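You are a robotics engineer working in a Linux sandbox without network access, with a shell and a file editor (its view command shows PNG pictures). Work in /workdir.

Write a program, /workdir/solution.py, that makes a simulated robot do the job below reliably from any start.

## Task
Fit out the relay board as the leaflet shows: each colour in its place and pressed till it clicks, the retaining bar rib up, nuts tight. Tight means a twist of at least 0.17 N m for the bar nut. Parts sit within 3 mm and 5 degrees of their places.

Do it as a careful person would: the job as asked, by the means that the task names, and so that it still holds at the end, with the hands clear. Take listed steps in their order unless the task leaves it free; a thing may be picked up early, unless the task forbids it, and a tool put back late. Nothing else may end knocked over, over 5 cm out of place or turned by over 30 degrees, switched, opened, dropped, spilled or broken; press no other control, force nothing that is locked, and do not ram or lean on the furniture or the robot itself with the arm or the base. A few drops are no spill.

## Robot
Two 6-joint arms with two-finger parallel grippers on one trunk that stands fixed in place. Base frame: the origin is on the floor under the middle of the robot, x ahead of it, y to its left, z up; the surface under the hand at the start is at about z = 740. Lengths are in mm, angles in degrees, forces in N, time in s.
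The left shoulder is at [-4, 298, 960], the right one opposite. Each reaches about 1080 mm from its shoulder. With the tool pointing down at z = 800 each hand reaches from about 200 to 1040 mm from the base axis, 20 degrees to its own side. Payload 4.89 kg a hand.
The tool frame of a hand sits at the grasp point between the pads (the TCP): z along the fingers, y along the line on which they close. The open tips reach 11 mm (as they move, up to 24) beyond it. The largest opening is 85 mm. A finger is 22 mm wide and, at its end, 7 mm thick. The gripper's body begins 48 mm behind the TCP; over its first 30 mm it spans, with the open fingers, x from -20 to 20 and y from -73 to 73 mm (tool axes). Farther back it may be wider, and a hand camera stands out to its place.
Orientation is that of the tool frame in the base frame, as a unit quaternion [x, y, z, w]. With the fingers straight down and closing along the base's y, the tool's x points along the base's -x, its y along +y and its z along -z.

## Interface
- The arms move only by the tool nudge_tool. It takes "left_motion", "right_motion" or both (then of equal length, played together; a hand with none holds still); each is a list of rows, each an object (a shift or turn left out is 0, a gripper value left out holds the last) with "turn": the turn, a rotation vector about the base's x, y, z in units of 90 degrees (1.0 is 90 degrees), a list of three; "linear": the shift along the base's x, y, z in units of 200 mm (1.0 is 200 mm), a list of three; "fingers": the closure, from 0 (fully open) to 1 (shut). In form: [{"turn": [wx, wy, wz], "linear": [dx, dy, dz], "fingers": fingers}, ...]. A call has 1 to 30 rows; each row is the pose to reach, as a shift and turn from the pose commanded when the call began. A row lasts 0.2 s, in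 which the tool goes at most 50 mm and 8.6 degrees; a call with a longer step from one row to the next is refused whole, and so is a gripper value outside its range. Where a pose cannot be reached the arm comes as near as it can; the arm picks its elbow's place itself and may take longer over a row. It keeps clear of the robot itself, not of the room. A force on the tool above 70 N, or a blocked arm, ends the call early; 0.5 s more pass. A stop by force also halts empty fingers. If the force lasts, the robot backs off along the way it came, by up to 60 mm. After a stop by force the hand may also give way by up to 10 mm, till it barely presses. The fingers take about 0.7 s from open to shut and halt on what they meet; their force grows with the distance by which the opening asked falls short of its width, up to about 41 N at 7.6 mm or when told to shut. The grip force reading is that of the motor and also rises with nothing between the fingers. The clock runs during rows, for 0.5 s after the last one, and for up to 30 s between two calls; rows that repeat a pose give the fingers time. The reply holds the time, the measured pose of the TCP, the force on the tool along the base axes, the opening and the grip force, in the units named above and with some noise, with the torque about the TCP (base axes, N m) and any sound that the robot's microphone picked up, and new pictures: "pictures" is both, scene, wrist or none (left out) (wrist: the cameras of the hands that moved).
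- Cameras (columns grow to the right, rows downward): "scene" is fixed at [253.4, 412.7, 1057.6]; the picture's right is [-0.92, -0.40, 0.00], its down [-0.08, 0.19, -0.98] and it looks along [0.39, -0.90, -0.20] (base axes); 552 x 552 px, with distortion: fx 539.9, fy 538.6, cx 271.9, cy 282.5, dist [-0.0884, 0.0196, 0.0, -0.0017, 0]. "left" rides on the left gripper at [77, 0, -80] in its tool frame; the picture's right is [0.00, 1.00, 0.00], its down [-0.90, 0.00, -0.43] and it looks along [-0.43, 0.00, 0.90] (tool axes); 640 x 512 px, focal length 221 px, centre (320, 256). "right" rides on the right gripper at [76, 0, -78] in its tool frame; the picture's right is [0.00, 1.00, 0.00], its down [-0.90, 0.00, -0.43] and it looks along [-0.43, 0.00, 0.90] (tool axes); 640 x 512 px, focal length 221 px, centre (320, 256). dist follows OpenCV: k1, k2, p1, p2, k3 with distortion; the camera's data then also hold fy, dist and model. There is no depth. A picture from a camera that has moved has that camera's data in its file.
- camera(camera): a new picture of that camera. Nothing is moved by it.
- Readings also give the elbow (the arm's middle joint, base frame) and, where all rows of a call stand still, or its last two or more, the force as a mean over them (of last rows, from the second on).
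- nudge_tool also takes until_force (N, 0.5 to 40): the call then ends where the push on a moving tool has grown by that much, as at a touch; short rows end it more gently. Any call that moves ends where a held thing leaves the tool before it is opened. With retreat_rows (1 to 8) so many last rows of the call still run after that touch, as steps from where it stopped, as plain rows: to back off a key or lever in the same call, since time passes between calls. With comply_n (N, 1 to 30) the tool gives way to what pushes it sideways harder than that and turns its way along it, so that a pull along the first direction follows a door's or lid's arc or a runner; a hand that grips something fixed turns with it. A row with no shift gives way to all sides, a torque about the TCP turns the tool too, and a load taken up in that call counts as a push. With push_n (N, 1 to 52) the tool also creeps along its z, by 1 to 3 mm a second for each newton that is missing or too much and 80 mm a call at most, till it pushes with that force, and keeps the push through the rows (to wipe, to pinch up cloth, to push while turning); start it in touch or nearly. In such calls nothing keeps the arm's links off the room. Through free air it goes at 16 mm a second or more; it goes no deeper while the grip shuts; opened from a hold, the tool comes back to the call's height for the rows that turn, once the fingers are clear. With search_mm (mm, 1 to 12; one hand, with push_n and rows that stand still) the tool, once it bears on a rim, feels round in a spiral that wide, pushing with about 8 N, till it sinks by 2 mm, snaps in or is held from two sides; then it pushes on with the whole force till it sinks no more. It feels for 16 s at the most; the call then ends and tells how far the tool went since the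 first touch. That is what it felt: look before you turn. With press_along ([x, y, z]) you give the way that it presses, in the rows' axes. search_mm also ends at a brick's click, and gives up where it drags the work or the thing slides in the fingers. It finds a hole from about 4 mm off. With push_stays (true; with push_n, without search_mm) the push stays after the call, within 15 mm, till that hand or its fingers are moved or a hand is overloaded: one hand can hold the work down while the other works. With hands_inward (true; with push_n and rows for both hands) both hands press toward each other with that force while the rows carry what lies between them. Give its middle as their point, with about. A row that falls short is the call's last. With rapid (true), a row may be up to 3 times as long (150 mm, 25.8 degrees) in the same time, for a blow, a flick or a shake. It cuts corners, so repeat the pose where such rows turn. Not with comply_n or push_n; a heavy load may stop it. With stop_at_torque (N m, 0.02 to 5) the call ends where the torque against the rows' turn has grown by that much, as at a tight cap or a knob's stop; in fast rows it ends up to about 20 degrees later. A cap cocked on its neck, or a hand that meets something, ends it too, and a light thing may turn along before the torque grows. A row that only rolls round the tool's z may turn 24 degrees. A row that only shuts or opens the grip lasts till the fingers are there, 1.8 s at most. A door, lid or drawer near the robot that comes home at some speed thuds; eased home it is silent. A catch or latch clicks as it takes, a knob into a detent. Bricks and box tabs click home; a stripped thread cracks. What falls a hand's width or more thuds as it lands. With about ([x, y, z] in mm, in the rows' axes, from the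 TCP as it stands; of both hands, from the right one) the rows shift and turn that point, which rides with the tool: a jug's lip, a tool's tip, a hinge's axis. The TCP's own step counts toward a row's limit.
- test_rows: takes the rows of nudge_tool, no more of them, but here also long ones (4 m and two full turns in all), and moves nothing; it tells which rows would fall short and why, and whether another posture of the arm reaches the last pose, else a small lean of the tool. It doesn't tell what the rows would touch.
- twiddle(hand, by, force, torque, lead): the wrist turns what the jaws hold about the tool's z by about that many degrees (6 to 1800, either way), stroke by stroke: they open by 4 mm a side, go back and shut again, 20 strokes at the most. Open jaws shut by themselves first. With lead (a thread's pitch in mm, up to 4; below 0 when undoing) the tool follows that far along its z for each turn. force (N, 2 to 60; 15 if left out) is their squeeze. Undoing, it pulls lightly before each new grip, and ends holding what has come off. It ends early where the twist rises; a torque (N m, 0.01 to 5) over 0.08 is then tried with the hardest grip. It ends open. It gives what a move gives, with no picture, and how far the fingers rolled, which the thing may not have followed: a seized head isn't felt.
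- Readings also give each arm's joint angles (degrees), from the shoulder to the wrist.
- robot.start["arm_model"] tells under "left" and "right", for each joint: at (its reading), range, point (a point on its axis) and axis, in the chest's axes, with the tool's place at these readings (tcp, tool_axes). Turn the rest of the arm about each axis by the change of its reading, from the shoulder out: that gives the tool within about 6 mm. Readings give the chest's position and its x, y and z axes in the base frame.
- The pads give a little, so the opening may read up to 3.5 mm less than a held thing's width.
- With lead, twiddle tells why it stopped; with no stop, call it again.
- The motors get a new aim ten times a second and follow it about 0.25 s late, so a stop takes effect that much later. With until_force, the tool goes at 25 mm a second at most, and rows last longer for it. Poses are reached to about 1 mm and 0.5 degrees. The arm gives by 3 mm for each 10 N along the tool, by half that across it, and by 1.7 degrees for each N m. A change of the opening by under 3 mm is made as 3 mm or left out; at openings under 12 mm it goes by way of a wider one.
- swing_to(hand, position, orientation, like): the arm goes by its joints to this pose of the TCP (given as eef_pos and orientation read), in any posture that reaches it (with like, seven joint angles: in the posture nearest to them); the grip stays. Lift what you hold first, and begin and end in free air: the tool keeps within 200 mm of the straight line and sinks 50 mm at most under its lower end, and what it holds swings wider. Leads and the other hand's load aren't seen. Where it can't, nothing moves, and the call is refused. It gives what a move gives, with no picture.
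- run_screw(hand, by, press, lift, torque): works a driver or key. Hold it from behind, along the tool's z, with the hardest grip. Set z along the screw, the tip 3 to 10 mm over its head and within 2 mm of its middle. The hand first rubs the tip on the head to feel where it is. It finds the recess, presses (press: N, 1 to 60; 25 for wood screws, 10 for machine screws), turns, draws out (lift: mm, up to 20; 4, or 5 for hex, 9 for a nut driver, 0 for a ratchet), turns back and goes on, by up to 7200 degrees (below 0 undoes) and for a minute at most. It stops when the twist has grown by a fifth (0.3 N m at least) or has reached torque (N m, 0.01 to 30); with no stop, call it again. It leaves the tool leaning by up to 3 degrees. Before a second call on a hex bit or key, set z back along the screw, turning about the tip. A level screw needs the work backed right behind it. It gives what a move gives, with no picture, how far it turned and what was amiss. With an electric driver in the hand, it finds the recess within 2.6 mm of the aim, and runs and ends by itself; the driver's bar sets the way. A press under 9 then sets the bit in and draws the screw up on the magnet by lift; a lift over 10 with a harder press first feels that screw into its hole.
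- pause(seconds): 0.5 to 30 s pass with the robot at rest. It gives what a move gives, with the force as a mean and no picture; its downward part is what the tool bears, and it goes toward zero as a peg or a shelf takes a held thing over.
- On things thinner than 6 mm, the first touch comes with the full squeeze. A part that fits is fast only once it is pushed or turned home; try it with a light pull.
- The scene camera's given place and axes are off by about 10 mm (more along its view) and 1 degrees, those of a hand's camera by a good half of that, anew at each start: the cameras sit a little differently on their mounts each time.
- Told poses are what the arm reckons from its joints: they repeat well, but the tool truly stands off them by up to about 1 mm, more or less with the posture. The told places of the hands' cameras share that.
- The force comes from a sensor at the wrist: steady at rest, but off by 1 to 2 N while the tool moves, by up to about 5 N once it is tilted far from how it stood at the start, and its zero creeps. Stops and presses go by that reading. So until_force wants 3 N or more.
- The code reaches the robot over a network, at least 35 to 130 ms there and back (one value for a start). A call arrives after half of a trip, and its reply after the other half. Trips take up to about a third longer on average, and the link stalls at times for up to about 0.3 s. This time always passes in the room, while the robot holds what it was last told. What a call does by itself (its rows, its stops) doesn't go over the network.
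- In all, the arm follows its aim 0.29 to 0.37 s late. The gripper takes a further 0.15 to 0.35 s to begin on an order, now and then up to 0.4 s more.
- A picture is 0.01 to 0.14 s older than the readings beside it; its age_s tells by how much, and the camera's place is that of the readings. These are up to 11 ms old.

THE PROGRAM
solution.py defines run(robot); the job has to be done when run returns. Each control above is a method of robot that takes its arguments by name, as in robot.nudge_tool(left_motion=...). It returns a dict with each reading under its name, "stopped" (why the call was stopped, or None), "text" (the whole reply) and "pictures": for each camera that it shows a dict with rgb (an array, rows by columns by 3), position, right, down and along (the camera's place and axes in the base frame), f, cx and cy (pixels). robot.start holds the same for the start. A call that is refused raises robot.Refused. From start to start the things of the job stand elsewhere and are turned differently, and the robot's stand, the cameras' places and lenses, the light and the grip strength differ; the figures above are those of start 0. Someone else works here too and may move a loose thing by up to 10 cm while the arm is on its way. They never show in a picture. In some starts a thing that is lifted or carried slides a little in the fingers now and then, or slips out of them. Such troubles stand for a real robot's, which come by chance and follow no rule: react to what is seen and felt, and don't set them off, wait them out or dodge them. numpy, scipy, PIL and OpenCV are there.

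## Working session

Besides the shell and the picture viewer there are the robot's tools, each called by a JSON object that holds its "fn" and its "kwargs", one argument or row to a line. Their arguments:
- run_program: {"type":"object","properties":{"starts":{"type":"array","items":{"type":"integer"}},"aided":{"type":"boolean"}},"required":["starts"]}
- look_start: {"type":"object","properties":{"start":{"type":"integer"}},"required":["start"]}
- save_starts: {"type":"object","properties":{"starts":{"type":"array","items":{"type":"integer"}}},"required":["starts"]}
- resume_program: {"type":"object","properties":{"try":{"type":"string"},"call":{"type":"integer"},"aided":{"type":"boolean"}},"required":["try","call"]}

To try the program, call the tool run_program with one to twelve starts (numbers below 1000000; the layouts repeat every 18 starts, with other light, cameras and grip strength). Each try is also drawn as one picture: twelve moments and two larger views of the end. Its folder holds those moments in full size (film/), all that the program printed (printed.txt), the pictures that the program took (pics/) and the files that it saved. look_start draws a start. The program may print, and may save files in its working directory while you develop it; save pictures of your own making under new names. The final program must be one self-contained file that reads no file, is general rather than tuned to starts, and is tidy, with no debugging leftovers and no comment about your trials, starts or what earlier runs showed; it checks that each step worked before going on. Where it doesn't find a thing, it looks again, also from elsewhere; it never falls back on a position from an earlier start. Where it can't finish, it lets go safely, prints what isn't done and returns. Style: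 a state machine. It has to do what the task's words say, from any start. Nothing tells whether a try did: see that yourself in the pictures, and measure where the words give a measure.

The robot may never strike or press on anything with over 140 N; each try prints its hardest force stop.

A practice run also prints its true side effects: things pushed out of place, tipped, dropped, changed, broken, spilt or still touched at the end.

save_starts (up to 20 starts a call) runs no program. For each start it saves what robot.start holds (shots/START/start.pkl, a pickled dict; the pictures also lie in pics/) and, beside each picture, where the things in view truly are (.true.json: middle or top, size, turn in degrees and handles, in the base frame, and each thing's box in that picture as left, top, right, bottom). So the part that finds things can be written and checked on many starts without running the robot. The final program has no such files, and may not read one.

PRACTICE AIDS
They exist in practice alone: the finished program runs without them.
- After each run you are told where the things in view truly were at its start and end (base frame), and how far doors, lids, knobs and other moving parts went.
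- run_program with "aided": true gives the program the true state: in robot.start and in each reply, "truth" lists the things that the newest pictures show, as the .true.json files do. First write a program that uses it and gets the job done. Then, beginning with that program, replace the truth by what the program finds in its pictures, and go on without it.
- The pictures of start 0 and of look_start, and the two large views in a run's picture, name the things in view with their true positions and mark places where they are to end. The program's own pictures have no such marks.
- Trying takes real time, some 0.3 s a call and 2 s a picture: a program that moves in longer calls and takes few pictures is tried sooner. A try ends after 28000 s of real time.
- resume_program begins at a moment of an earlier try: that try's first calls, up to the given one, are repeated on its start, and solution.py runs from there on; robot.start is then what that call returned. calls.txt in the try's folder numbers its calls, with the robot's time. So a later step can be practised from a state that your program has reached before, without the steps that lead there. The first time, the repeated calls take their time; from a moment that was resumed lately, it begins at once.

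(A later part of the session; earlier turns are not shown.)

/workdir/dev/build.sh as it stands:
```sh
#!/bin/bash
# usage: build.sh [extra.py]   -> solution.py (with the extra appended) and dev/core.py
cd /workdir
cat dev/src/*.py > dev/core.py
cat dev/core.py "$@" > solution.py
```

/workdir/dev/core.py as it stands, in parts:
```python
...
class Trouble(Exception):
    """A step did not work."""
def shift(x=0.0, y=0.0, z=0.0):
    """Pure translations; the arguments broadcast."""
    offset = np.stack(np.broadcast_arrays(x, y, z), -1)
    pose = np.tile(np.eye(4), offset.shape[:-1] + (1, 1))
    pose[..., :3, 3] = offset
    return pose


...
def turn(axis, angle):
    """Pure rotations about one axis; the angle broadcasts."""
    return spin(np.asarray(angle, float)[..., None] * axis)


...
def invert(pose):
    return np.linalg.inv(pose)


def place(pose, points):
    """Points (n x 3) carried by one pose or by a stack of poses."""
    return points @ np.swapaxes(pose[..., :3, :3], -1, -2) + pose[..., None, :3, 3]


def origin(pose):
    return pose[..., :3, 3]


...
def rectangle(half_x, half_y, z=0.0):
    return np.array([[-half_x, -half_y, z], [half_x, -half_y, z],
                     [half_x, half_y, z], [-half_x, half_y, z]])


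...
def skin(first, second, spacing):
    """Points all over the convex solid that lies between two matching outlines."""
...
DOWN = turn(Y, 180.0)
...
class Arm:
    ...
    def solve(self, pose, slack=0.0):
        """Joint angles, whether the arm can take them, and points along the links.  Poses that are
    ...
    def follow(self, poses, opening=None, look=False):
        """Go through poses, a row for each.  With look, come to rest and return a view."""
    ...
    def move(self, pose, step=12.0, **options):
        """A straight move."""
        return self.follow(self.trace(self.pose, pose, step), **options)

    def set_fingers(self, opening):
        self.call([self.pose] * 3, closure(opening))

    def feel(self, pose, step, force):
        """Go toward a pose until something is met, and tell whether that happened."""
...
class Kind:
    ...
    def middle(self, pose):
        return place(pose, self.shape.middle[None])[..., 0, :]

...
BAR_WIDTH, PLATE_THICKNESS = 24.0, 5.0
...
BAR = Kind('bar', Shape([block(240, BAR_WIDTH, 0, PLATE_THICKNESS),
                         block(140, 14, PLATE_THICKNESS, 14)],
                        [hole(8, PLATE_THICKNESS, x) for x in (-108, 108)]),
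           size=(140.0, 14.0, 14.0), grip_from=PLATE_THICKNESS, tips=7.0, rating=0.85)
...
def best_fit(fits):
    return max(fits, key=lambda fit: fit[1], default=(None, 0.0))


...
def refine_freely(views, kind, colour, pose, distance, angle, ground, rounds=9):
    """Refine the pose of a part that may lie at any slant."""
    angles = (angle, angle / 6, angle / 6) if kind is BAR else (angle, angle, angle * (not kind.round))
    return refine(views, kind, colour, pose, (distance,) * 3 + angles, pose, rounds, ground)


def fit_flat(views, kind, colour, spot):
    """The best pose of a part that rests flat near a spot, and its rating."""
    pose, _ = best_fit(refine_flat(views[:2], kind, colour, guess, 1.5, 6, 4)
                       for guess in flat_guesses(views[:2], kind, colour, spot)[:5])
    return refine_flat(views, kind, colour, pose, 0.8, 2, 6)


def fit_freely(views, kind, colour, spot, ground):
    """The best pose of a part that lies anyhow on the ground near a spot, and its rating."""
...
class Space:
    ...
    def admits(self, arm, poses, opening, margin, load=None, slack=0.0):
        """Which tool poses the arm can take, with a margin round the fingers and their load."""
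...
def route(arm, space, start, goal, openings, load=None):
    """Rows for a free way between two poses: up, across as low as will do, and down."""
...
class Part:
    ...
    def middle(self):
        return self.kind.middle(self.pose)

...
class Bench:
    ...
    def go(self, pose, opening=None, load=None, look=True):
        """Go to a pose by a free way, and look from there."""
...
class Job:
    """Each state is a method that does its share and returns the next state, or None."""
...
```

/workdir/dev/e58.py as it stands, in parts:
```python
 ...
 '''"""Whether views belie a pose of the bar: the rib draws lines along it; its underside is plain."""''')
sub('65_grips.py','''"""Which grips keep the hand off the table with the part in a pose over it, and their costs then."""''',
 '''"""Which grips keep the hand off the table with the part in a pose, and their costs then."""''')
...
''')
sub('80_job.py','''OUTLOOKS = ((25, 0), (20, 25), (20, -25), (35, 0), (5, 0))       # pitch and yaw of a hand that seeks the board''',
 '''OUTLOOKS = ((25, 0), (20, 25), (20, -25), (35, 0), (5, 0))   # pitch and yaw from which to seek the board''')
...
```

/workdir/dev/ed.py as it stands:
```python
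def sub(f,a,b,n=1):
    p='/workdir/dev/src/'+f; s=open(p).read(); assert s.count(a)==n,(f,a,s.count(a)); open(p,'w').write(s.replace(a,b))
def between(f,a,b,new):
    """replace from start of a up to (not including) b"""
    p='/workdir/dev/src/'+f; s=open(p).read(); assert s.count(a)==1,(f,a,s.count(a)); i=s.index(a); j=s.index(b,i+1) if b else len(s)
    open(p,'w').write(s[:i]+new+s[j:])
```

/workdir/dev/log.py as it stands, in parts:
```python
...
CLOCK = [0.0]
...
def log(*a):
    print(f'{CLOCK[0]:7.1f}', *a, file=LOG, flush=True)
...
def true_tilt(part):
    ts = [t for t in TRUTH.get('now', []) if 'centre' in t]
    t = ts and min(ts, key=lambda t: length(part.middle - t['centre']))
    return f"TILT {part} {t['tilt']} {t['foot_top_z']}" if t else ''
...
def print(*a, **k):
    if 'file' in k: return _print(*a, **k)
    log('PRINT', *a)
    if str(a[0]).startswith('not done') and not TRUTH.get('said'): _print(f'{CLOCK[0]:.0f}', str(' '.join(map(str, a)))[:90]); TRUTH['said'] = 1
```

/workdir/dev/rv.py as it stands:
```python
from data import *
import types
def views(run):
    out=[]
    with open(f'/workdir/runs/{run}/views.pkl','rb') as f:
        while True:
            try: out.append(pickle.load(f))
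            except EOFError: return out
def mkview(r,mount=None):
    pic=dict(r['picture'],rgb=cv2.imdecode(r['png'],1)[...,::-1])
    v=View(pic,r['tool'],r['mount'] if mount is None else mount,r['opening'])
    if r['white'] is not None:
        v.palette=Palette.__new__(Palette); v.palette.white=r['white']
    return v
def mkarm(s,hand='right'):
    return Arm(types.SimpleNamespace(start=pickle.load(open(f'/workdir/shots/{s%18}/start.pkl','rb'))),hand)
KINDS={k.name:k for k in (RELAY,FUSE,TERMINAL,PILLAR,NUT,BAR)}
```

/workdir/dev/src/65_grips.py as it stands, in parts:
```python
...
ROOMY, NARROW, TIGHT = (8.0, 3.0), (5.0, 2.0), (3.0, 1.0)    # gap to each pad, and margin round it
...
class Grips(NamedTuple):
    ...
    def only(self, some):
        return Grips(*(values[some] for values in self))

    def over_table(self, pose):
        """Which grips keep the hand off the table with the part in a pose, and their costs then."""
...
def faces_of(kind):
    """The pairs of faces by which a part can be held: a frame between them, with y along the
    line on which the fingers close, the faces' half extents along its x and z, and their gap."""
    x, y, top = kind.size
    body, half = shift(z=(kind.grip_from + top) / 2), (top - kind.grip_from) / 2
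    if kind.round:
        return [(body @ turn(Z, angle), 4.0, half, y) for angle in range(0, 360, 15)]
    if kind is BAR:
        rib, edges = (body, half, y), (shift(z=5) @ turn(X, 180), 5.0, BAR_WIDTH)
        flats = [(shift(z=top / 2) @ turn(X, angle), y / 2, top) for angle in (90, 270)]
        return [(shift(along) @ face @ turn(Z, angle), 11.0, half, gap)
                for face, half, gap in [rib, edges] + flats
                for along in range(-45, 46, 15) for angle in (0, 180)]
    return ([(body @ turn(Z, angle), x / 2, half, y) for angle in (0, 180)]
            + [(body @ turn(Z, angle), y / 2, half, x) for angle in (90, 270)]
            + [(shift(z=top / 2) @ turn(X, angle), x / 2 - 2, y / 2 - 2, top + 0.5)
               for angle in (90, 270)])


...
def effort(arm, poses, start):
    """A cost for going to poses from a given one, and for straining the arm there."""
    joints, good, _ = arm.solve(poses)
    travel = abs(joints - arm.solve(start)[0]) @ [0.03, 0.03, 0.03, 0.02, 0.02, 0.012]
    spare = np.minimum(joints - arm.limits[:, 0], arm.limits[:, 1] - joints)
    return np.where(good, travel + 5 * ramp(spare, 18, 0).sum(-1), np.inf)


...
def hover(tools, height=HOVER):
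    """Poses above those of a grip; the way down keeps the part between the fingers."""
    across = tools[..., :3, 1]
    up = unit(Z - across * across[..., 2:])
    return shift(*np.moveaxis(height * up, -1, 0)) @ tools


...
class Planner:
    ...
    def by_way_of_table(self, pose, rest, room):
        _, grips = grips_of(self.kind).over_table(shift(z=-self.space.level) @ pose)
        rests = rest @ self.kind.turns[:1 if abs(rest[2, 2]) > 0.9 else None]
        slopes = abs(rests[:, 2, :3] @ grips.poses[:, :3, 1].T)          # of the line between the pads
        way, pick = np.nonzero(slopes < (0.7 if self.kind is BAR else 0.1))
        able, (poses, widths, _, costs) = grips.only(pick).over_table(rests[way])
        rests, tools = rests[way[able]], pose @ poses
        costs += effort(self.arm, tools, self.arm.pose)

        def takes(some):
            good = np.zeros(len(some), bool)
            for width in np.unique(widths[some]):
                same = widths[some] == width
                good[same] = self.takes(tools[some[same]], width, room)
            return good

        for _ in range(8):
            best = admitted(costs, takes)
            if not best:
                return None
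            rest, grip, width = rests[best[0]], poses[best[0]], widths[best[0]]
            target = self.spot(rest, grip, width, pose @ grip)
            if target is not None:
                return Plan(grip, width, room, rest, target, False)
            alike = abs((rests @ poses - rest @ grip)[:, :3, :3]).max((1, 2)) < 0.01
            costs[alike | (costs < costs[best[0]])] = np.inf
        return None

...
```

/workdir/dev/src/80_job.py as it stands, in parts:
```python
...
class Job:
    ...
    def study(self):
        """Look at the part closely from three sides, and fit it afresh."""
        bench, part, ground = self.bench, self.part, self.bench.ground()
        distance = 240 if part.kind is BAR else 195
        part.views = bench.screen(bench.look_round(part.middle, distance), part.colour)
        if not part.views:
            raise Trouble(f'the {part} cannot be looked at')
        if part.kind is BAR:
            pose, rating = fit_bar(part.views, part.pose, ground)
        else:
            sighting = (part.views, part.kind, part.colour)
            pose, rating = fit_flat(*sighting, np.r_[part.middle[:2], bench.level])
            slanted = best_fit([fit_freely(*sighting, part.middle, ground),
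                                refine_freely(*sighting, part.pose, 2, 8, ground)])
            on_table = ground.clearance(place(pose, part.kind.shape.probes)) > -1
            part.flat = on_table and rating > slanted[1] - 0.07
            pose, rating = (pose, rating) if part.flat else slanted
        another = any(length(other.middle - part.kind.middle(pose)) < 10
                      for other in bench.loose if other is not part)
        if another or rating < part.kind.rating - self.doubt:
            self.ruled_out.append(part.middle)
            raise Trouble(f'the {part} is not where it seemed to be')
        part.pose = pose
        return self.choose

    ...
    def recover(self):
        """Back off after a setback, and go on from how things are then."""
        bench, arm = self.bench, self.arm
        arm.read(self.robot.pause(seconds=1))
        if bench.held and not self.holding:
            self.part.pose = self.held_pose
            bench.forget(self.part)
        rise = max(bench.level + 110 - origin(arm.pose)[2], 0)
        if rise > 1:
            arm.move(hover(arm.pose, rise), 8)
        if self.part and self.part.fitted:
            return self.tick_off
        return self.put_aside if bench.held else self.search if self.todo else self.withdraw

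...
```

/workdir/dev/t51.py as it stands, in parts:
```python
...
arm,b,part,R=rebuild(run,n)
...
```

```bash
cd /workdir && awk '$1+0>=505 && $1+0<=720' runs/037_start301/log.txt | cut -c1-170 | grep -v "PRINT" | head -30;  awk '$1+0>=100 && $1+0<=340' runs/037_start294/log.txt | cut -c1-170 | grep -v "PRINT" | head -40
```

```text
  515.0    fit_flat red fuse v31 0.17 at [-174.2 -154.4   12.5] z-row [0.0, 1.0, 0.0] err [ 17.7 -27.5   5.8]
  515.0    fit_freely red fuse v31 0.89 at [-191.8 -123.    15.1] z-row [0.64, 0.74, 0.18] err [0.1 3.9 8.4]
  515.0 study flat False [7.8s #154]
  515.0 choose red fuse at [-192. -123.   15.] up 0.2 w27 gap8 lean 17>35 to [ -27. -180.] up 0 [1.0s #154]
  522.9    refine approach fuse v34 0.86 shift [-0.5 -0.6  0.8] turn [13.6 -0.6 -2.5] err [0.9 3.4 7.8]
  522.9 approach RAISED Trouble('the red fuse is not where it was') call 155
  526.6 recover [ 526.6 -417.1  848.7] op 43.9 [0.0s #157]
  592.8 search RAISED Trouble('the red fuse is not to be seen') call 171
  607.0 recover [ 723.8 -293.3  911.2] op 85.1 [0.0s #172]
  650.3    find_stray red fuse v49 1.33 at [-191.3 -126.2    6.7] z-row [1.0, -0.0, 0.02] err [0.6 0.7 0. ]
  650.3 search [ 724.3 -293.1  911.5] op 85.1 [20.2s #183]
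  650.3 choose [ 724.3 -293.1  911.5] op 85.1 [0.0s #183]
  672.0    fit_flat red fuse v60 1.35 at [-191.3 -126.2    6.5] z-row [1.0, 0.0, 0.0] err [ 0.5  0.7 -0.2]
  672.0    fit_freely red fuse v60 1.34 at [-191.3 -126.1    6.8] z-row [1.0, 0.0, 0.03] err [0.5 0.8 0.1]
  672.0 study flat True [7.6s #186]
  672.0 choose red fuse at [-191. -126.    6.] up 0.0 w25 gap5 lean 25>65 to [-120.  180.] up 1 [0.5s #186]
  679.1    refine approach fuse v63 1.36 shift [0.  0.3 0. ] turn [0.  0.  0.2] err [ 0.6  1.  -0.2]
  679.1 approach [ 542.2 -426.9  815.5] op 35.2 [1.2s #187]
  689.0 take [ 543.4 -426.4  816.5] op 24.8 [0.1s #191]
  696.2 carry [ 621.3 -111.5  810.4] op 24.8 [0.4s #193]
  703.6       . set_down off [ 0.2 -0.   0.1] turn 0.3 op 24.8 ["stopped in row 21 (right hand): the force on the tool changed by as much as was asked; the commanded pose
  707.1 set_down flat False [0.0s #197]
  707.1 choose [ 621.5 -111.3  810.8] op 41.6 [0.0s #197]
  125.5    refine approach relay v19 1.43 shift [-0.1 -0.3  0. ] turn [0. 0. 0.] err [ 0.  -1.5  0.7]
  125.5 approach [ 774.  -135.6  816.5] op 44.8 [1.2s #25]
  135.8       . [ 773.6 -136.2  816.9] op 0.0 ['stopped in row 7 (right hand): the held thing left the tool; the commanded pose is now the measured one']
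  135.8 take RAISED Trouble('a move was stopped: stopped in row 7 (right hand): the held thing left the tool; the comman call 29
  139.2 recover [ 773.2 -136.3  850.2] op 0.0 [0.0s #31]
  153.8    find_stray orange relay v20 1.27 at [ 84.9 174.3  10.7] z-row [1.0, 0.0, 0.0] err [-0.7 -0.7  0.9]
  153.8 search [ 744.  -128.1  919.8] op 85.3 [8.7s #34]
  153.8 choose [ 744.  -128.1  919.8] op 85.3 [0.0s #34]
  174.3    fit_flat orange relay v23 1.32 at [ 84.9 174.3  10.5] z-row [1.0, 0.0, 0.0] err [-0.6 -0.7  0.7]
  174.3    fit_freely orange relay v23 1.32 at [ 85.  174.3  10.8] z-row [1.0, 0.0, 0.02] err [-0.5 -0.7  1. ]
  174.3 study flat True [8.7s #37]
  174.3 choose orange relay at [ 85. 174.  10.] up 0.0 w28 gap8 lean 5>5 to [ 60. 180.] up 0 [1.3s #37]
  185.1    refine approach relay v26 1.29 shift [ 0.1 -0.5  0. ] turn [-0.  -0.   0.8] err [-0.5 -1.2  0.7]
  185.1 approach [ 770.3 -135.5  818.5] op 45.2 [1.2s #38]
  195.2 take [ 771.  -136.   817.9] op 28.0 [0.1s #42]
  198.9 carry [ 740.7 -105.8  818.9] op 28.0 [0.3s #43]
  206.7       . set_down off [0.4 0.4 0. ] turn 0.2 op 28.0 ["stopped in row 21 (right hand): the force on the tool changed by as much as was asked; the commanded pose no
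  210.2 set_down flat False [0.0s #47]
  210.2 choose [ 740.9 -105.6  818.5] op 44.8 [0.0s #47]
  226.3    fit_flat orange relay v27 1.31 at [ 59.9 200.6  10.5] z-row [1.0, 0.0, 0.0] err [-0.6 -0.4  0.7]
  226.3    fit_freely orange relay v27 1.30 at [ 59.9 200.6  10.7] z-row [1.0, 0.0, 0.0] err [-0.6 -0.4  0.9]
  226.3 study flat True [8.7s #50]
  226.3 choose orange relay at [ 60. 201.  10.] up 0.0 w28 gap8 lean 25>65 to [-20. 260.] up 1 [0.8s #50]
  234.3    refine approach relay v30 1.26 shift [0.3 1.1 0. ] turn [ 0.   0.  -0.3] err [-0.3  0.6  0.7]
  234.3 approach [740.3 -99.2 816.6] op 44.8 [1.2s #51]
  244.8       . [740.1 -97.6 816.9] op 0.0 ['stopped in row 7 (right hand): the held thing left the tool; the commanded pose is now the measured one']
  244.8 take RAISED Trouble('a move was stopped: stopped in row 7 (right hand): the held thing left the tool; the comman call 55
  248.1 recover [740.1 -97.3 849.9] op 0.0 [0.0s #57]
  264.4    find_stray orange relay v31 1.30 at [ 59.9 200.1  10.7] z-row [1.0, 0.01, 0.01] err [ 0.3 -0.9  1. ]
  264.4 search [739.1 -93.4 919.8] op 85.3 [8.7s #60]
  264.4 choose [739.1 -93.4 919.8] op 85.3 [0.0s #60]
  285.1    fit_flat orange relay v34 1.30 at [ 59.6 200.   10.5] z-row [1.0, 0.0, 0.0] err [ 0.1 -1.   0.7]
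  285.1    fit_freely orange relay v34 1.30 at [ 59.6 200.   10.7] z-row [1.0, 0.0, 0.0] err [ 0.1 -1.   0.9]
  285.1 study flat True [9.1s #63]
  285.1 choose orange relay at [ 60. 200.  10.] up 0.0 w28 gap8 lean 25>65 to [-20. 260.] up 1 [0.9s #63]
  293.4    refine approach relay v37 1.25 shift [-0.2  1.6  0. ] turn [ 0.   0.  -0.2] err [-0.1  0.6  0.7]
  293.4 approach [740.  -99.6 817. ] op 45.2 [1.2s #64]
  303.6 take [740.1 -97.7 816.3] op 28.0 [0.1s #68]
  308.3 carry [673.4 -63.5 820.2] op 28.0 [0.4s #69]
  315.1       . set_down off [ 0.1 -0.1  1.6] turn 0.2 op 28.0 ["stopped in row 17 (right hand): the force on the tool changed by as much as was asked; the commanded pose
```

```bash
cd /workdir/dev && cat > e59.py <<'EOF'
from ed import *
sub('65_grips.py','''        flats = [(shift(z=top / 2) @ turn(X, angle), y / 2, top) for angle in (90, 270)]
        return [(shift(along) @ face @ turn(Z, angle), 11.0, half, gap)
                for face, half, gap in [rib, edges] + flats
''','''        flats = [(shift(z=top / 2) @ turn(X, angle), y / 2, top) for angle in (90, 270)]
        span = complex((BAR_WIDTH + y) / 2, -top)    # from a corner of the rib to the plate's far corner
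        corners = shift(0, (BAR_WIDTH - y) / 4, top / 2) @ turn(X, np.angle(span, deg=True))
        slants = [(side @ corners @ shift(z=-5.5), 5.0, abs(span)) for side in BAR.turns]
        return [(shift(along) @ face @ turn(Z, angle), 11.0, half, gap)
                for face, half, gap in [rib, edges] + flats + slants
''')
sub('65_grips.py','''        able, (poses, widths, _, costs) = grips.only(pick).over_table(rests[way])
        rests, tools = rests[way[able]], pose @ poses
        costs += effort(self.arm, tools, self.arm.pose)
''','''        able, (poses, widths, tips, costs) = grips.only(pick).over_table(rests[way])
        rests, tools = rests[way[able]], pose @ poses
        costs += effort(self.arm, tools, self.arm.pose)
        if self.kind is BAR and room != TIGHT:       # a shallow grip on the rib is the last resort
            costs[tips[..., 2].mean(1) > 9] = np.inf
''')
sub('80_job.py','''        rise = max(bench.level + 110 - origin(arm.pose)[2], 0)
        if rise > 1:
            arm.move(hover(arm.pose, rise), 8)
''','''        rises = np.arange(8, bench.level + 115 - origin(arm.pose)[2], 8)
        way = list(itertools.takewhile(lambda pose: arm.solve(pose)[1],
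                                       (hover(arm.pose, rise) for rise in rises)))
        if way:
            arm.follow(way)
''')
sub('80_job.py','''            pose, rating = fit_flat(*sighting, np.r_[part.middle[:2], bench.level])
            slanted = best_fit([fit_freely(*sighting, part.middle, ground),
                                refine_freely(*sighting, part.pose, 2, 8, ground)])
''','''            slanted = best_fit([fit_freely(*sighting, part.middle, ground),
                                refine_freely(*sighting, part.pose, 2, 8, ground)])
            pose, rating = best_fit(fit_flat(*sighting, np.r_[spot[:2], bench.level])
                                    for spot in (part.middle, part.kind.middle(slanted[0])))
''')
EOF
./py e59.py; cd ..; dev/build.sh; cat > dev/x.py <<'EOF'
from rv import *
arm=mkarm(6); p=shift(500,-350,800)@DOWN
print(arm.solve(p)[1], type(arm.solve(p)[1]))
arm.missed=[p]; print(arm.solve(p)[1])
EOF
dev/py dev/x.py; sed -i '/^for room in (ROOMY,NARROW,TIGHT):$/,$d' dev/t51.py; dev/py dev/t51.py 037_start294 109 | tail -6; dev/py dev/t51.py 037_start297 76 | tail -6
```

```text
True <class 'numpy.bool'>
False
0.0 (8.0, 3.0) None
0.0 (5.0, 2.0) 14.0 y [-0. -1.  0.] z [-0.09  0.   -1.  ] tips [[16.0, 0.0, 9.7], [37.9, -0.0, 7.8]] lean 40.0 5.0
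0.0 (3.0, 1.0) 14.0 y [-0. -1.  0.] z [-0.17  0.   -0.98] tips [[-11.0, 0.0, 10.4], [10.7, -0.0, 6.6]] lean 41.0 10.0
55.0 (8.0, 3.0) 23.600847442411894 y [-0.   -0.81 -0.59] z [-0.    0.59 -0.81] tips [[19.0, 1.9, 1.0], [41.0, 1.9, 1.0]] lean 4.0 19.0
55.0 (5.0, 2.0) 23.600847442411894 y [-0.   -0.81 -0.59] z [-0.    0.59 -0.81] tips [[19.0, 1.9, 1.0], [41.0, 1.9, 1.0]] lean 4.0 19.0
55.0 (3.0, 1.0) 23.600847442411894 y [-0.   -0.81 -0.59] z [-0.    0.59 -0.81] tips [[19.0, 1.9, 1.0], [41.0, 1.9, 1.0]] lean 4.0 19.0
0.0 (8.0, 3.0) None
0.0 (5.0, 2.0) None
0.0 (3.0, 1.0) 14.0 y [-0. -1.  0.] z [ 0.26 -0.   -0.97] tips [[-55.6, 0.0, 6.7], [-34.4, -0.0, 12.3]] lean 40.0 15.0
55.0 (8.0, 3.0) None
55.0 (5.0, 2.0) None
55.0 (3.0, 1.0) 23.600847442411894 y [ 0.    0.81 -0.59] z [ 0.   -0.59 -0.81] tips [[-48.0, -1.9, 1.0], [-70.0, -1.9, 1.0]] lean 1.0 19.0
```

```bash
cd /workdir && cat > dev/lean.py <<'EOF'


# ---- development: lean the bar on the holder or the board on purpose, again and again
RNG = np.random.default_rng(int(abs(time.time() * 1000)) % 100000)
_init = Job.__init__
def init(self, robot):
    _init(self, robot)
    self.todo = self.todo[13:14]
Job.__init__ = init
_ways = ways_to_rest
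def ways_to_rest(kind, pose):
    ways = _ways(kind, pose)
    return [ways[1], ways[0], ways[2]] if 0.4 < pose[2, 2] < 0.92 and RNG.random() < 0.6 else ways
_carry = Job.carry
def carry(self):
    bench, arm, part, plan = self.bench, self.arm, self.part, self.plan
    log('   HELD', arm.opening, 'of', round(plan.width, 1), true_tilt(part))
    if plan.final:
        self.setbacks = self.states = self.vain_searches = 0
        if CLOCK[0] > 1100:
            self.todo = []
            return self.put_aside
        load = place(invert(plan.grip), part.kind.shape.surface)
        space = bench.space()
        spots = []
        for x, y, yaw, ox, oy in ((-77, 0, 90, -1, 0), (0, 130, 0, 0, 1), (0, -130, 0, 0, -1), (77, 0, 90, 1, 0), (-154, 0, 90, -1, 0), (-154, 0, 90, -1, 0), (-136, 0, 90, 1, 0)):
          for along in RNG.uniform(-80, 80, 4):
            out = np.array([ox, oy, 0.0])
            land = place(bench.board @ shift(*np.array([x, y, 0]) + out * 26) @ turn(Z, yaw) @ shift(along), rectangle(120, 12))
            room = space.room(skin(land, land + Z, 8)[None])[0][0]
            for k in (0, 180):
                spots.append((min(room, 8) + RNG.uniform(0, 6), bench.board @ shift(*np.array([x, y, 4]) + out * RNG.uniform(6, 10)) @ turn(Z, yaw) @ shift(along) @ turn(Z, k) @ plan.grip))
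        for _, goal in sorted(spots, key=lambda s: -s[0]):
            if space.admits(arm, goal[None], 30, 2, load)[0] and route(arm, space, arm.pose, hover(goal), [14], load) is not None:
                bench.go(hover(goal), load=load, look=False)
                arm.feel(goal, 3, 5)
                arm.set_fingers(30)
                log('DROP', part, 'at', place(invert(bench.table), origin(arm.pose)[None])[0])
                raise Trouble('dropped on purpose')
        self.todo = []
        return self.put_aside
    return _carry(self)
carry.__name__ = 'carry'
Job.carry = carry
SETBACKS = 6
_study = Job.study
def study(self):
    nxt = _study(self)
    log('   ', true_tilt(self.part), 'fit roll', np.degrees(np.arctan2(self.part.pose[2, 1], self.part.pose[2, 2])).round())
    return nxt
study.__name__ = 'study'
Job.study = study
EOF
dev/build.sh dev/log.py dev/lean.py
```

```text
(no output)
```

{"fn": "run_program", "kwargs": {
  "starts": [312,315,309,320,311,308],
  "aided": true
}}

```text
start 312: the program ran to its end; ended at 1064 s after 175 calls; force stops 0; side effects: none; picture: runs/040_start312/film.png
truly, at the start (base frame, mm): retaining bar middle [513.0, -391.0, 753.0], turned -92.0 degrees; pillar middle [818.0, -235.0, 762.0], turned 48.0 degrees; pillar middle [727.0, -539.0, 762.0], turned 154.0 degrees; orange relay middle [504.0, -155.0, 750.0], turned -81.0 degrees; blue relay middle [786.0, -368.0, 750.0], turned -27.0 degrees; blue relay middle [551.0, -66.0, 750.0], turned 28.0 degrees; orange relay middle [745.0, -144.0, 750.0], turned -164.0 degrees; red fuse plug middle [659.0, -138.0, 746.0], turned 28.0 degrees; yellow fuse plug middle [742.0, -39.0, 746.0], turned 129.0 degrees; brown fuse plug middle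 [562.0, -136.0, 746.0], turned -54.0 degrees; green terminal block middle [790.0, -432.0, 748.0], turned -45.0 degrees; green terminal block middle [647.0, -612.0, 748.0], turned 170.0 degrees; grey terminal block middle [719.0, -579.0, 748.0], turned -84.0 degrees; green terminal block middle [580.0, -490.0, 748.0], turned 138.0 degrees; bar nut middle [821.0, -186.0, 748.0], turned -164.0 degrees; bar nut middle [583.0, -387.0, 748.0], turned -107.0 degrees
truly, at the end (base frame, mm): retaining bar middle [497.0, -553.0, 750.0], turned -92.0 degrees; pillar middle [681.0, -71.0, 762.0], turned 77.0 degrees; pillar middle [727.0, -539.0, 762.0], turned 154.0 degrees; orange relay middle [504.0, -155.0, 750.0], turned -81.0 degrees; blue relay middle [600.0, 9.0, 760.0], turned -45.0 degrees; blue relay middle [551.0, -66.0, 750.0], turned 28.0 degrees; orange relay middle [745.0, -144.0, 750.0], turned -164.0 degrees; red fuse plug middle [659.0, -138.0, 746.0], turned 28.0 degrees; yellow fuse plug middle [742.0, -39.0, 746.0], turned 129.0 degrees; brown fuse plug middle [562.0, -136.0, 746.0], turned -54.0 degrees; green terminal block middle [790.0, -432.0, 748.0], turned -45.0 degrees; green terminal block middle [647.0, -612.0, 748.0], turned 170.0 degrees; grey terminal block middle [719.0, -579.0, 748.0], turned -84.0 degrees; green terminal block middle [580.0, -515.0, 748.0], turned 143.0 degrees; bar nut middle [821.0, -186.0, 748.0], turned -164.0 degrees; bar nut middle [661.0, -531.0, 748.0], turned -123.0 degrees
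1064 not done: metal bar on the pillars

start 315: the program ran to its end; ended at 1332 s after 280 calls; force stops 0; side effects: none; picture: runs/040_start315/film.png
truly, at the start (base frame, mm): retaining bar middle [599.0, -453.0, 753.0], turned -2.0 degrees; pillar middle [791.0, -600.0, 762.0], turned -160.0 degrees; pillar middle [763.0, -285.0, 762.0], turned 17.0 degrees; orange relay middle [855.0, -17.0, 750.0], turned 4.0 degrees; blue relay middle [670.0, -9.0, 750.0], turned 28.0 degrees; blue relay middle [703.0, -81.0, 750.0], turned 158.0 degrees; orange relay middle [528.0, -297.0, 750.0], turned -115.0 degrees; red fuse plug middle [575.0, -70.0, 746.0], turned -128.0 degrees; yellow fuse plug middle [576.0, 12.0, 746.0], turned 115.0 degrees; brown fuse plug middle [509.0, -7.0, 746.0], turned 72.0 degrees; green terminal block middle [638.0, -538.0, 748.0], turned -96.0 degrees; green terminal block middle [547.0, -687.0, 748.0], turned 70.0 degrees; grey terminal block middle [484.0, -116.0, 748.0], turned -36.0 degrees; green terminal block middle [474.0, -546.0, 748.0], turned -55.0 degrees; bar nut middle [747.0, -513.0, 748.0], turned 160.0 degrees; bar nut middle [757.0, -558.0, 748.0], turned 93.0 degrees
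truly, at the end (base frame, mm): retaining bar middle [549.0, -550.0, 747.0], turned 120.0 degrees; pillar middle [791.0, -600.0, 762.0], turned -160.0 degrees; pillar middle [763.0, -285.0, 762.0], turned 17.0 degrees; orange relay middle [855.0, -17.0, 750.0], turned 4.0 degrees; blue relay middle [670.0, -9.0, 750.0], turned 28.0 degrees; blue relay middle [703.0, -81.0, 750.0], turned 158.0 degrees; orange relay middle [528.0, -297.0, 750.0], turned -115.0 degrees; red fuse plug middle [575.0, -70.0, 746.0], turned -128.0 degrees; yellow fuse plug middle [576.0, 12.0, 746.0], turned 115.0 degrees; brown fuse plug middle [509.0, -7.0, 746.0], turned 72.0 degrees; green terminal block middle [638.0, -538.0, 748.0], turned -96.0 degrees; green terminal block middle [547.0, -687.0, 748.0], turned 70.0 degrees; grey terminal block middle [483.0, -102.0, 748.0], turned -25.0 degrees; green terminal block middle [474.0, -546.0, 748.0], turned -55.0 degrees; bar nut middle [747.0, -513.0, 748.0], turned 160.0 degrees; bar nut middle [757.0, -558.0, 748.0], turned 93.0 degrees

start 309: the program ran to its end; ended at 444 s after 93 calls; force stops 0; side effects: none; picture: runs/040_start309/film.png
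truly, at the start (base frame, mm): retaining bar middle [448.0, -393.0, 747.0], turned 83.0 degrees; pillar middle [534.0, -227.0, 762.0], turned 150.0 degrees; pillar middle [504.0, -576.0, 762.0], turned 132.0 degrees; orange relay middle [569.0, -104.0, 750.0], turned 39.0 degrees; blue relay middle [742.0, -333.0, 750.0], turned -159.0 degrees; blue relay middle [715.0, -144.0, 750.0], turned -106.0 degrees; orange relay middle [614.0, 22.0, 750.0], turned 165.0 degrees; red fuse plug middle [642.0, -42.0, 746.0], turned -125.0 degrees; yellow fuse plug middle [529.0, -395.0, 746.0], turned 172.0 degrees; brown fuse plug middle [776.0, -268.0, 746.0], turned 2.0 degrees; green terminal block middle [635.0, -495.0, 748.0], turned 156.0 degrees; green terminal block middle [634.0, -600.0, 748.0], turned 0.0 degrees; grey terminal block middle [650.0, -553.0, 748.0], turned -13.0 degrees; green terminal block middle [727.0, -434.0, 748.0], turned -141.0 degrees; bar nut middle [705.0, -583.0, 748.0], turned -79.0 degrees; bar nut middle [783.0, -422.0, 748.0], turned 171.0 degrees
truly, at the end (base frame, mm): retaining bar middle [550.0, -531.0, 747.0], turned 120.0 degrees; pillar middle [534.0, -227.0, 762.0], turned 150.0 degrees; pillar middle [504.0, -576.0, 762.0], turned 132.0 degrees; orange relay middle [569.0, -104.0, 750.0], turned 39.0 degrees; blue relay middle [742.0, -333.0, 750.0], turned -159.0 degrees; blue relay middle [715.0, -144.0, 750.0], turned -106.0 degrees; orange relay middle [614.0, 22.0, 750.0], turned 165.0 degrees; red fuse plug middle [642.0, -42.0, 746.0], turned -125.0 degrees; yellow fuse plug middle [529.0, -395.0, 746.0], turned 172.0 degrees; brown fuse plug middle [776.0, -268.0, 746.0], turned 2.0 degrees; green terminal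 block middle [635.0, -495.0, 748.0], turned 156.0 degrees; green terminal block middle [634.0, -600.0, 748.0], turned 0.0 degrees; grey terminal block middle [650.0, -553.0, 748.0], turned -13.0 degrees; green terminal block middle [727.0, -434.0, 748.0], turned -141.0 degrees; bar nut middle [705.0, -583.0, 748.0], turned -79.0 degrees; bar nut middle [783.0, -422.0, 748.0], turned 171.0 degrees

start 320: the program ran to its end; ended at 918 s after 144 calls; force stops 0; side effects: none; picture: runs/040_start320/film.png
truly, at the start (base frame, mm): retaining bar middle [447.0, -317.0, 747.0], turned -91.0 degrees; pillar middle [425.0, -710.0, 762.0], turned 78.0 degrees; pillar middle [731.0, -488.0, 762.0], turned -73.0 degrees; orange relay middle [572.0, -102.0, 750.0], turned -10.0 degrees; blue relay middle [476.0, -25.0, 750.0], turned -160.0 degrees; blue relay middle [451.0, -100.0, 750.0], turned 122.0 degrees; orange relay middle [641.0, -195.0, 750.0], turned -64.0 degrees; red fuse plug middle [589.0, -17.0, 746.0], turned -89.0 degrees; yellow fuse plug middle [552.0, -207.0, 746.0], turned -62.0 degrees; brown fuse plug middle [703.0, -165.0, 746.0], turned 172.0 degrees; green terminal block middle [681.0, -644.0, 748.0], turned -137.0 degrees; green terminal block middle [478.0, -575.0, 748.0], turned 70.0 degrees; grey terminal block middle [488.0, -479.0, 748.0], turned 94.0 degrees; green terminal block middle [682.0, -698.0, 748.0], turned -58.0 degrees; bar nut middle [615.0, -533.0, 748.0], turned -63.0 degrees; bar nut middle [750.0, -417.0, 748.0], turned -103.0 degrees
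truly, at the end (base frame, mm): retaining bar middle [525.0, -413.0, 750.0], turned 92.0 degrees; pillar middle [425.0, -710.0, 762.0], turned 78.0 degrees; pillar middle [731.0, -488.0, 762.0], turned -73.0 degrees; orange relay middle [572.0, -102.0, 750.0], turned -10.0 degrees; blue relay middle [476.0, -25.0, 750.0], turned -160.0 degrees; blue relay middle [451.0, -100.0, 750.0], turned 122.0 degrees; orange relay middle [641.0, -195.0, 750.0], turned -64.0 degrees; red fuse plug middle [589.0, -17.0, 746.0], turned -89.0 degrees; yellow fuse plug middle [552.0, -207.0, 746.0], turned -62.0 degrees; brown fuse plug middle [703.0, -165.0, 746.0], turned 172.0 degrees; green terminal block middle [681.0, -644.0, 748.0], turned -137.0 degrees; green terminal block middle [478.0, -575.0, 748.0], turned 70.0 degrees; grey terminal block middle [510.0, -641.0, 752.0], turned -75.0 degrees; green terminal block middle [682.0, -698.0, 748.0], turned -58.0 degrees; bar nut middle [615.0, -533.0, 748.0], turned -63.0 degrees; bar nut middle [750.0, -417.0, 748.0], turned -103.0 degrees
918 not done: metal bar on the pillars

start 311: the program ran to its end; ended at 2153 s after 523 calls; force stops 0; side effects: none; picture: runs/040_start311/film.png
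truly, at the start (base frame, mm): retaining bar middle [700.0, -293.0, 756.0], turned 100.0 degrees; pillar middle [690.0, -501.0, 762.0], turned -36.0 degrees; pillar middle [882.0, -521.0, 762.0], turned -169.0 degrees; orange relay middle [733.0, -133.0, 750.0], turned 46.0 degrees; blue relay middle [629.0, -203.0, 750.0], turned 118.0 degrees; blue relay middle [1030.0, -28.0, 750.0], turned -104.0 degrees; orange relay middle [785.0, -32.0, 750.0], turned 40.0 degrees; red fuse plug middle [874.0, -97.0, 746.0], turned -107.0 degrees; yellow fuse plug middle [654.0, -78.0, 746.0], turned -90.0 degrees; brown fuse plug middle [830.0, -159.0, 746.0], turned -19.0 degrees; green terminal block middle [750.0, -597.0, 748.0], turned 91.0 degrees; green terminal block middle [778.0, -665.0, 748.0], turned 61.0 degrees; grey terminal block middle [929.0, -574.0, 748.0], turned -21.0 degrees; green terminal block middle [921.0, -380.0, 748.0], turned -2.0 degrees; bar nut middle [674.0, -445.0, 748.0], turned 70.0 degrees; bar nut middle [703.0, -589.0, 748.0], turned -80.0 degrees
truly, at the end (base frame, mm): retaining bar middle [830.0, -571.0, 747.0], turned -45.0 degrees; pillar middle [690.0, -501.0, 762.0], turned -36.0 degrees; pillar middle [882.0, -521.0, 762.0], turned -169.0 degrees; orange relay middle [733.0, -133.0, 750.0], turned 46.0 degrees; blue relay middle [629.0, -203.0, 750.0], turned 118.0 degrees; blue relay middle [1030.0, -28.0, 750.0], turned -104.0 degrees; orange relay middle [785.0, -32.0, 750.0], turned 40.0 degrees; red fuse plug middle [874.0, -97.0, 746.0], turned -107.0 degrees; yellow fuse plug middle [654.0, -78.0, 746.0], turned -90.0 degrees; brown fuse plug middle [830.0, -159.0, 746.0], turned -19.0 degrees; green terminal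 block middle [750.0, -597.0, 748.0], turned 91.0 degrees; green terminal block middle [778.0, -665.0, 748.0], turned 61.0 degrees; grey terminal block middle [929.0, -574.0, 748.0], turned -21.0 degrees; green terminal block middle [921.0, -380.0, 748.0], turned -2.0 degrees; bar nut middle [674.0, -445.0, 748.0], turned 70.0 degrees; bar nut middle [703.0, -589.0, 748.0], turned -80.0 degrees
2152 not done: metal bar on the pillars

start 308: the program ran to its end; ended at 1232 s after 266 calls; force stops 0; side effects: none; picture: runs/040_start308/film.png
truly, at the start (base frame, mm): retaining bar middle [704.0, 194.0, 761.0], turned -45.0 degrees; pillar middle [1029.0, 190.0, 762.0], turned 47.0 degrees; pillar middle [1019.0, 272.0, 762.0], turned -21.0 degrees; orange relay middle [921.0, 355.0, 750.0], turned 135.0 degrees; blue relay middle [848.0, 421.0, 750.0], turned 84.0 degrees; blue relay middle [540.0, 332.0, 750.0], turned -160.0 degrees; orange relay middle [641.0, 168.0, 750.0], turned 84.0 degrees; red fuse plug middle [691.0, 480.0, 746.0], turned 122.0 degrees; yellow fuse plug middle [623.0, 373.0, 746.0], turned -3.0 degrees; brown fuse plug middle [637.0, 615.0, 746.0], turned -177.0 degrees; green terminal block middle [664.0, 416.0, 748.0], turned -2.0 degrees; green terminal block middle [781.0, 51.0, 748.0], turned 86.0 degrees; grey terminal block middle [880.0, 148.0, 748.0], turned 95.0 degrees; green terminal block middle [1054.0, 227.0, 748.0], turned -60.0 degrees; bar nut middle [996.0, 109.0, 748.0], turned 64.0 degrees; bar nut middle [739.0, 94.0, 748.0], turned 51.0 degrees
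truly, at the end (base frame, mm): retaining bar middle [707.0, 566.0, 747.0], turned 30.0 degrees; pillar middle [1029.0, 190.0, 762.0], turned 47.0 degrees; pillar middle [1019.0, 272.0, 762.0], turned -21.0 degrees; orange relay middle [921.0, 355.0, 750.0], turned 135.0 degrees; blue relay middle [848.0, 421.0, 750.0], turned 84.0 degrees; blue relay middle [540.0, 332.0, 750.0], turned -160.0 degrees; orange relay middle [641.0, 168.0, 750.0], turned 84.0 degrees; red fuse plug middle [691.0, 480.0, 746.0], turned 122.0 degrees; yellow fuse plug middle [623.0, 373.0, 746.0], turned -3.0 degrees; brown fuse plug middle [637.0, 615.0, 746.0], turned -177.0 degrees; green terminal block middle [664.0, 416.0, 748.0], turned -2.0 degrees; green terminal block middle [781.0, 51.0, 748.0], turned 86.0 degrees; grey terminal block middle [880.0, 148.0, 748.0], turned 95.0 degrees; green terminal block middle [1054.0, 227.0, 748.0], turned -60.0 degrees; bar nut middle [996.0, 109.0, 748.0], turned 64.0 degrees; bar nut middle [739.0, 94.0, 748.0], turned 51.0 degrees
```

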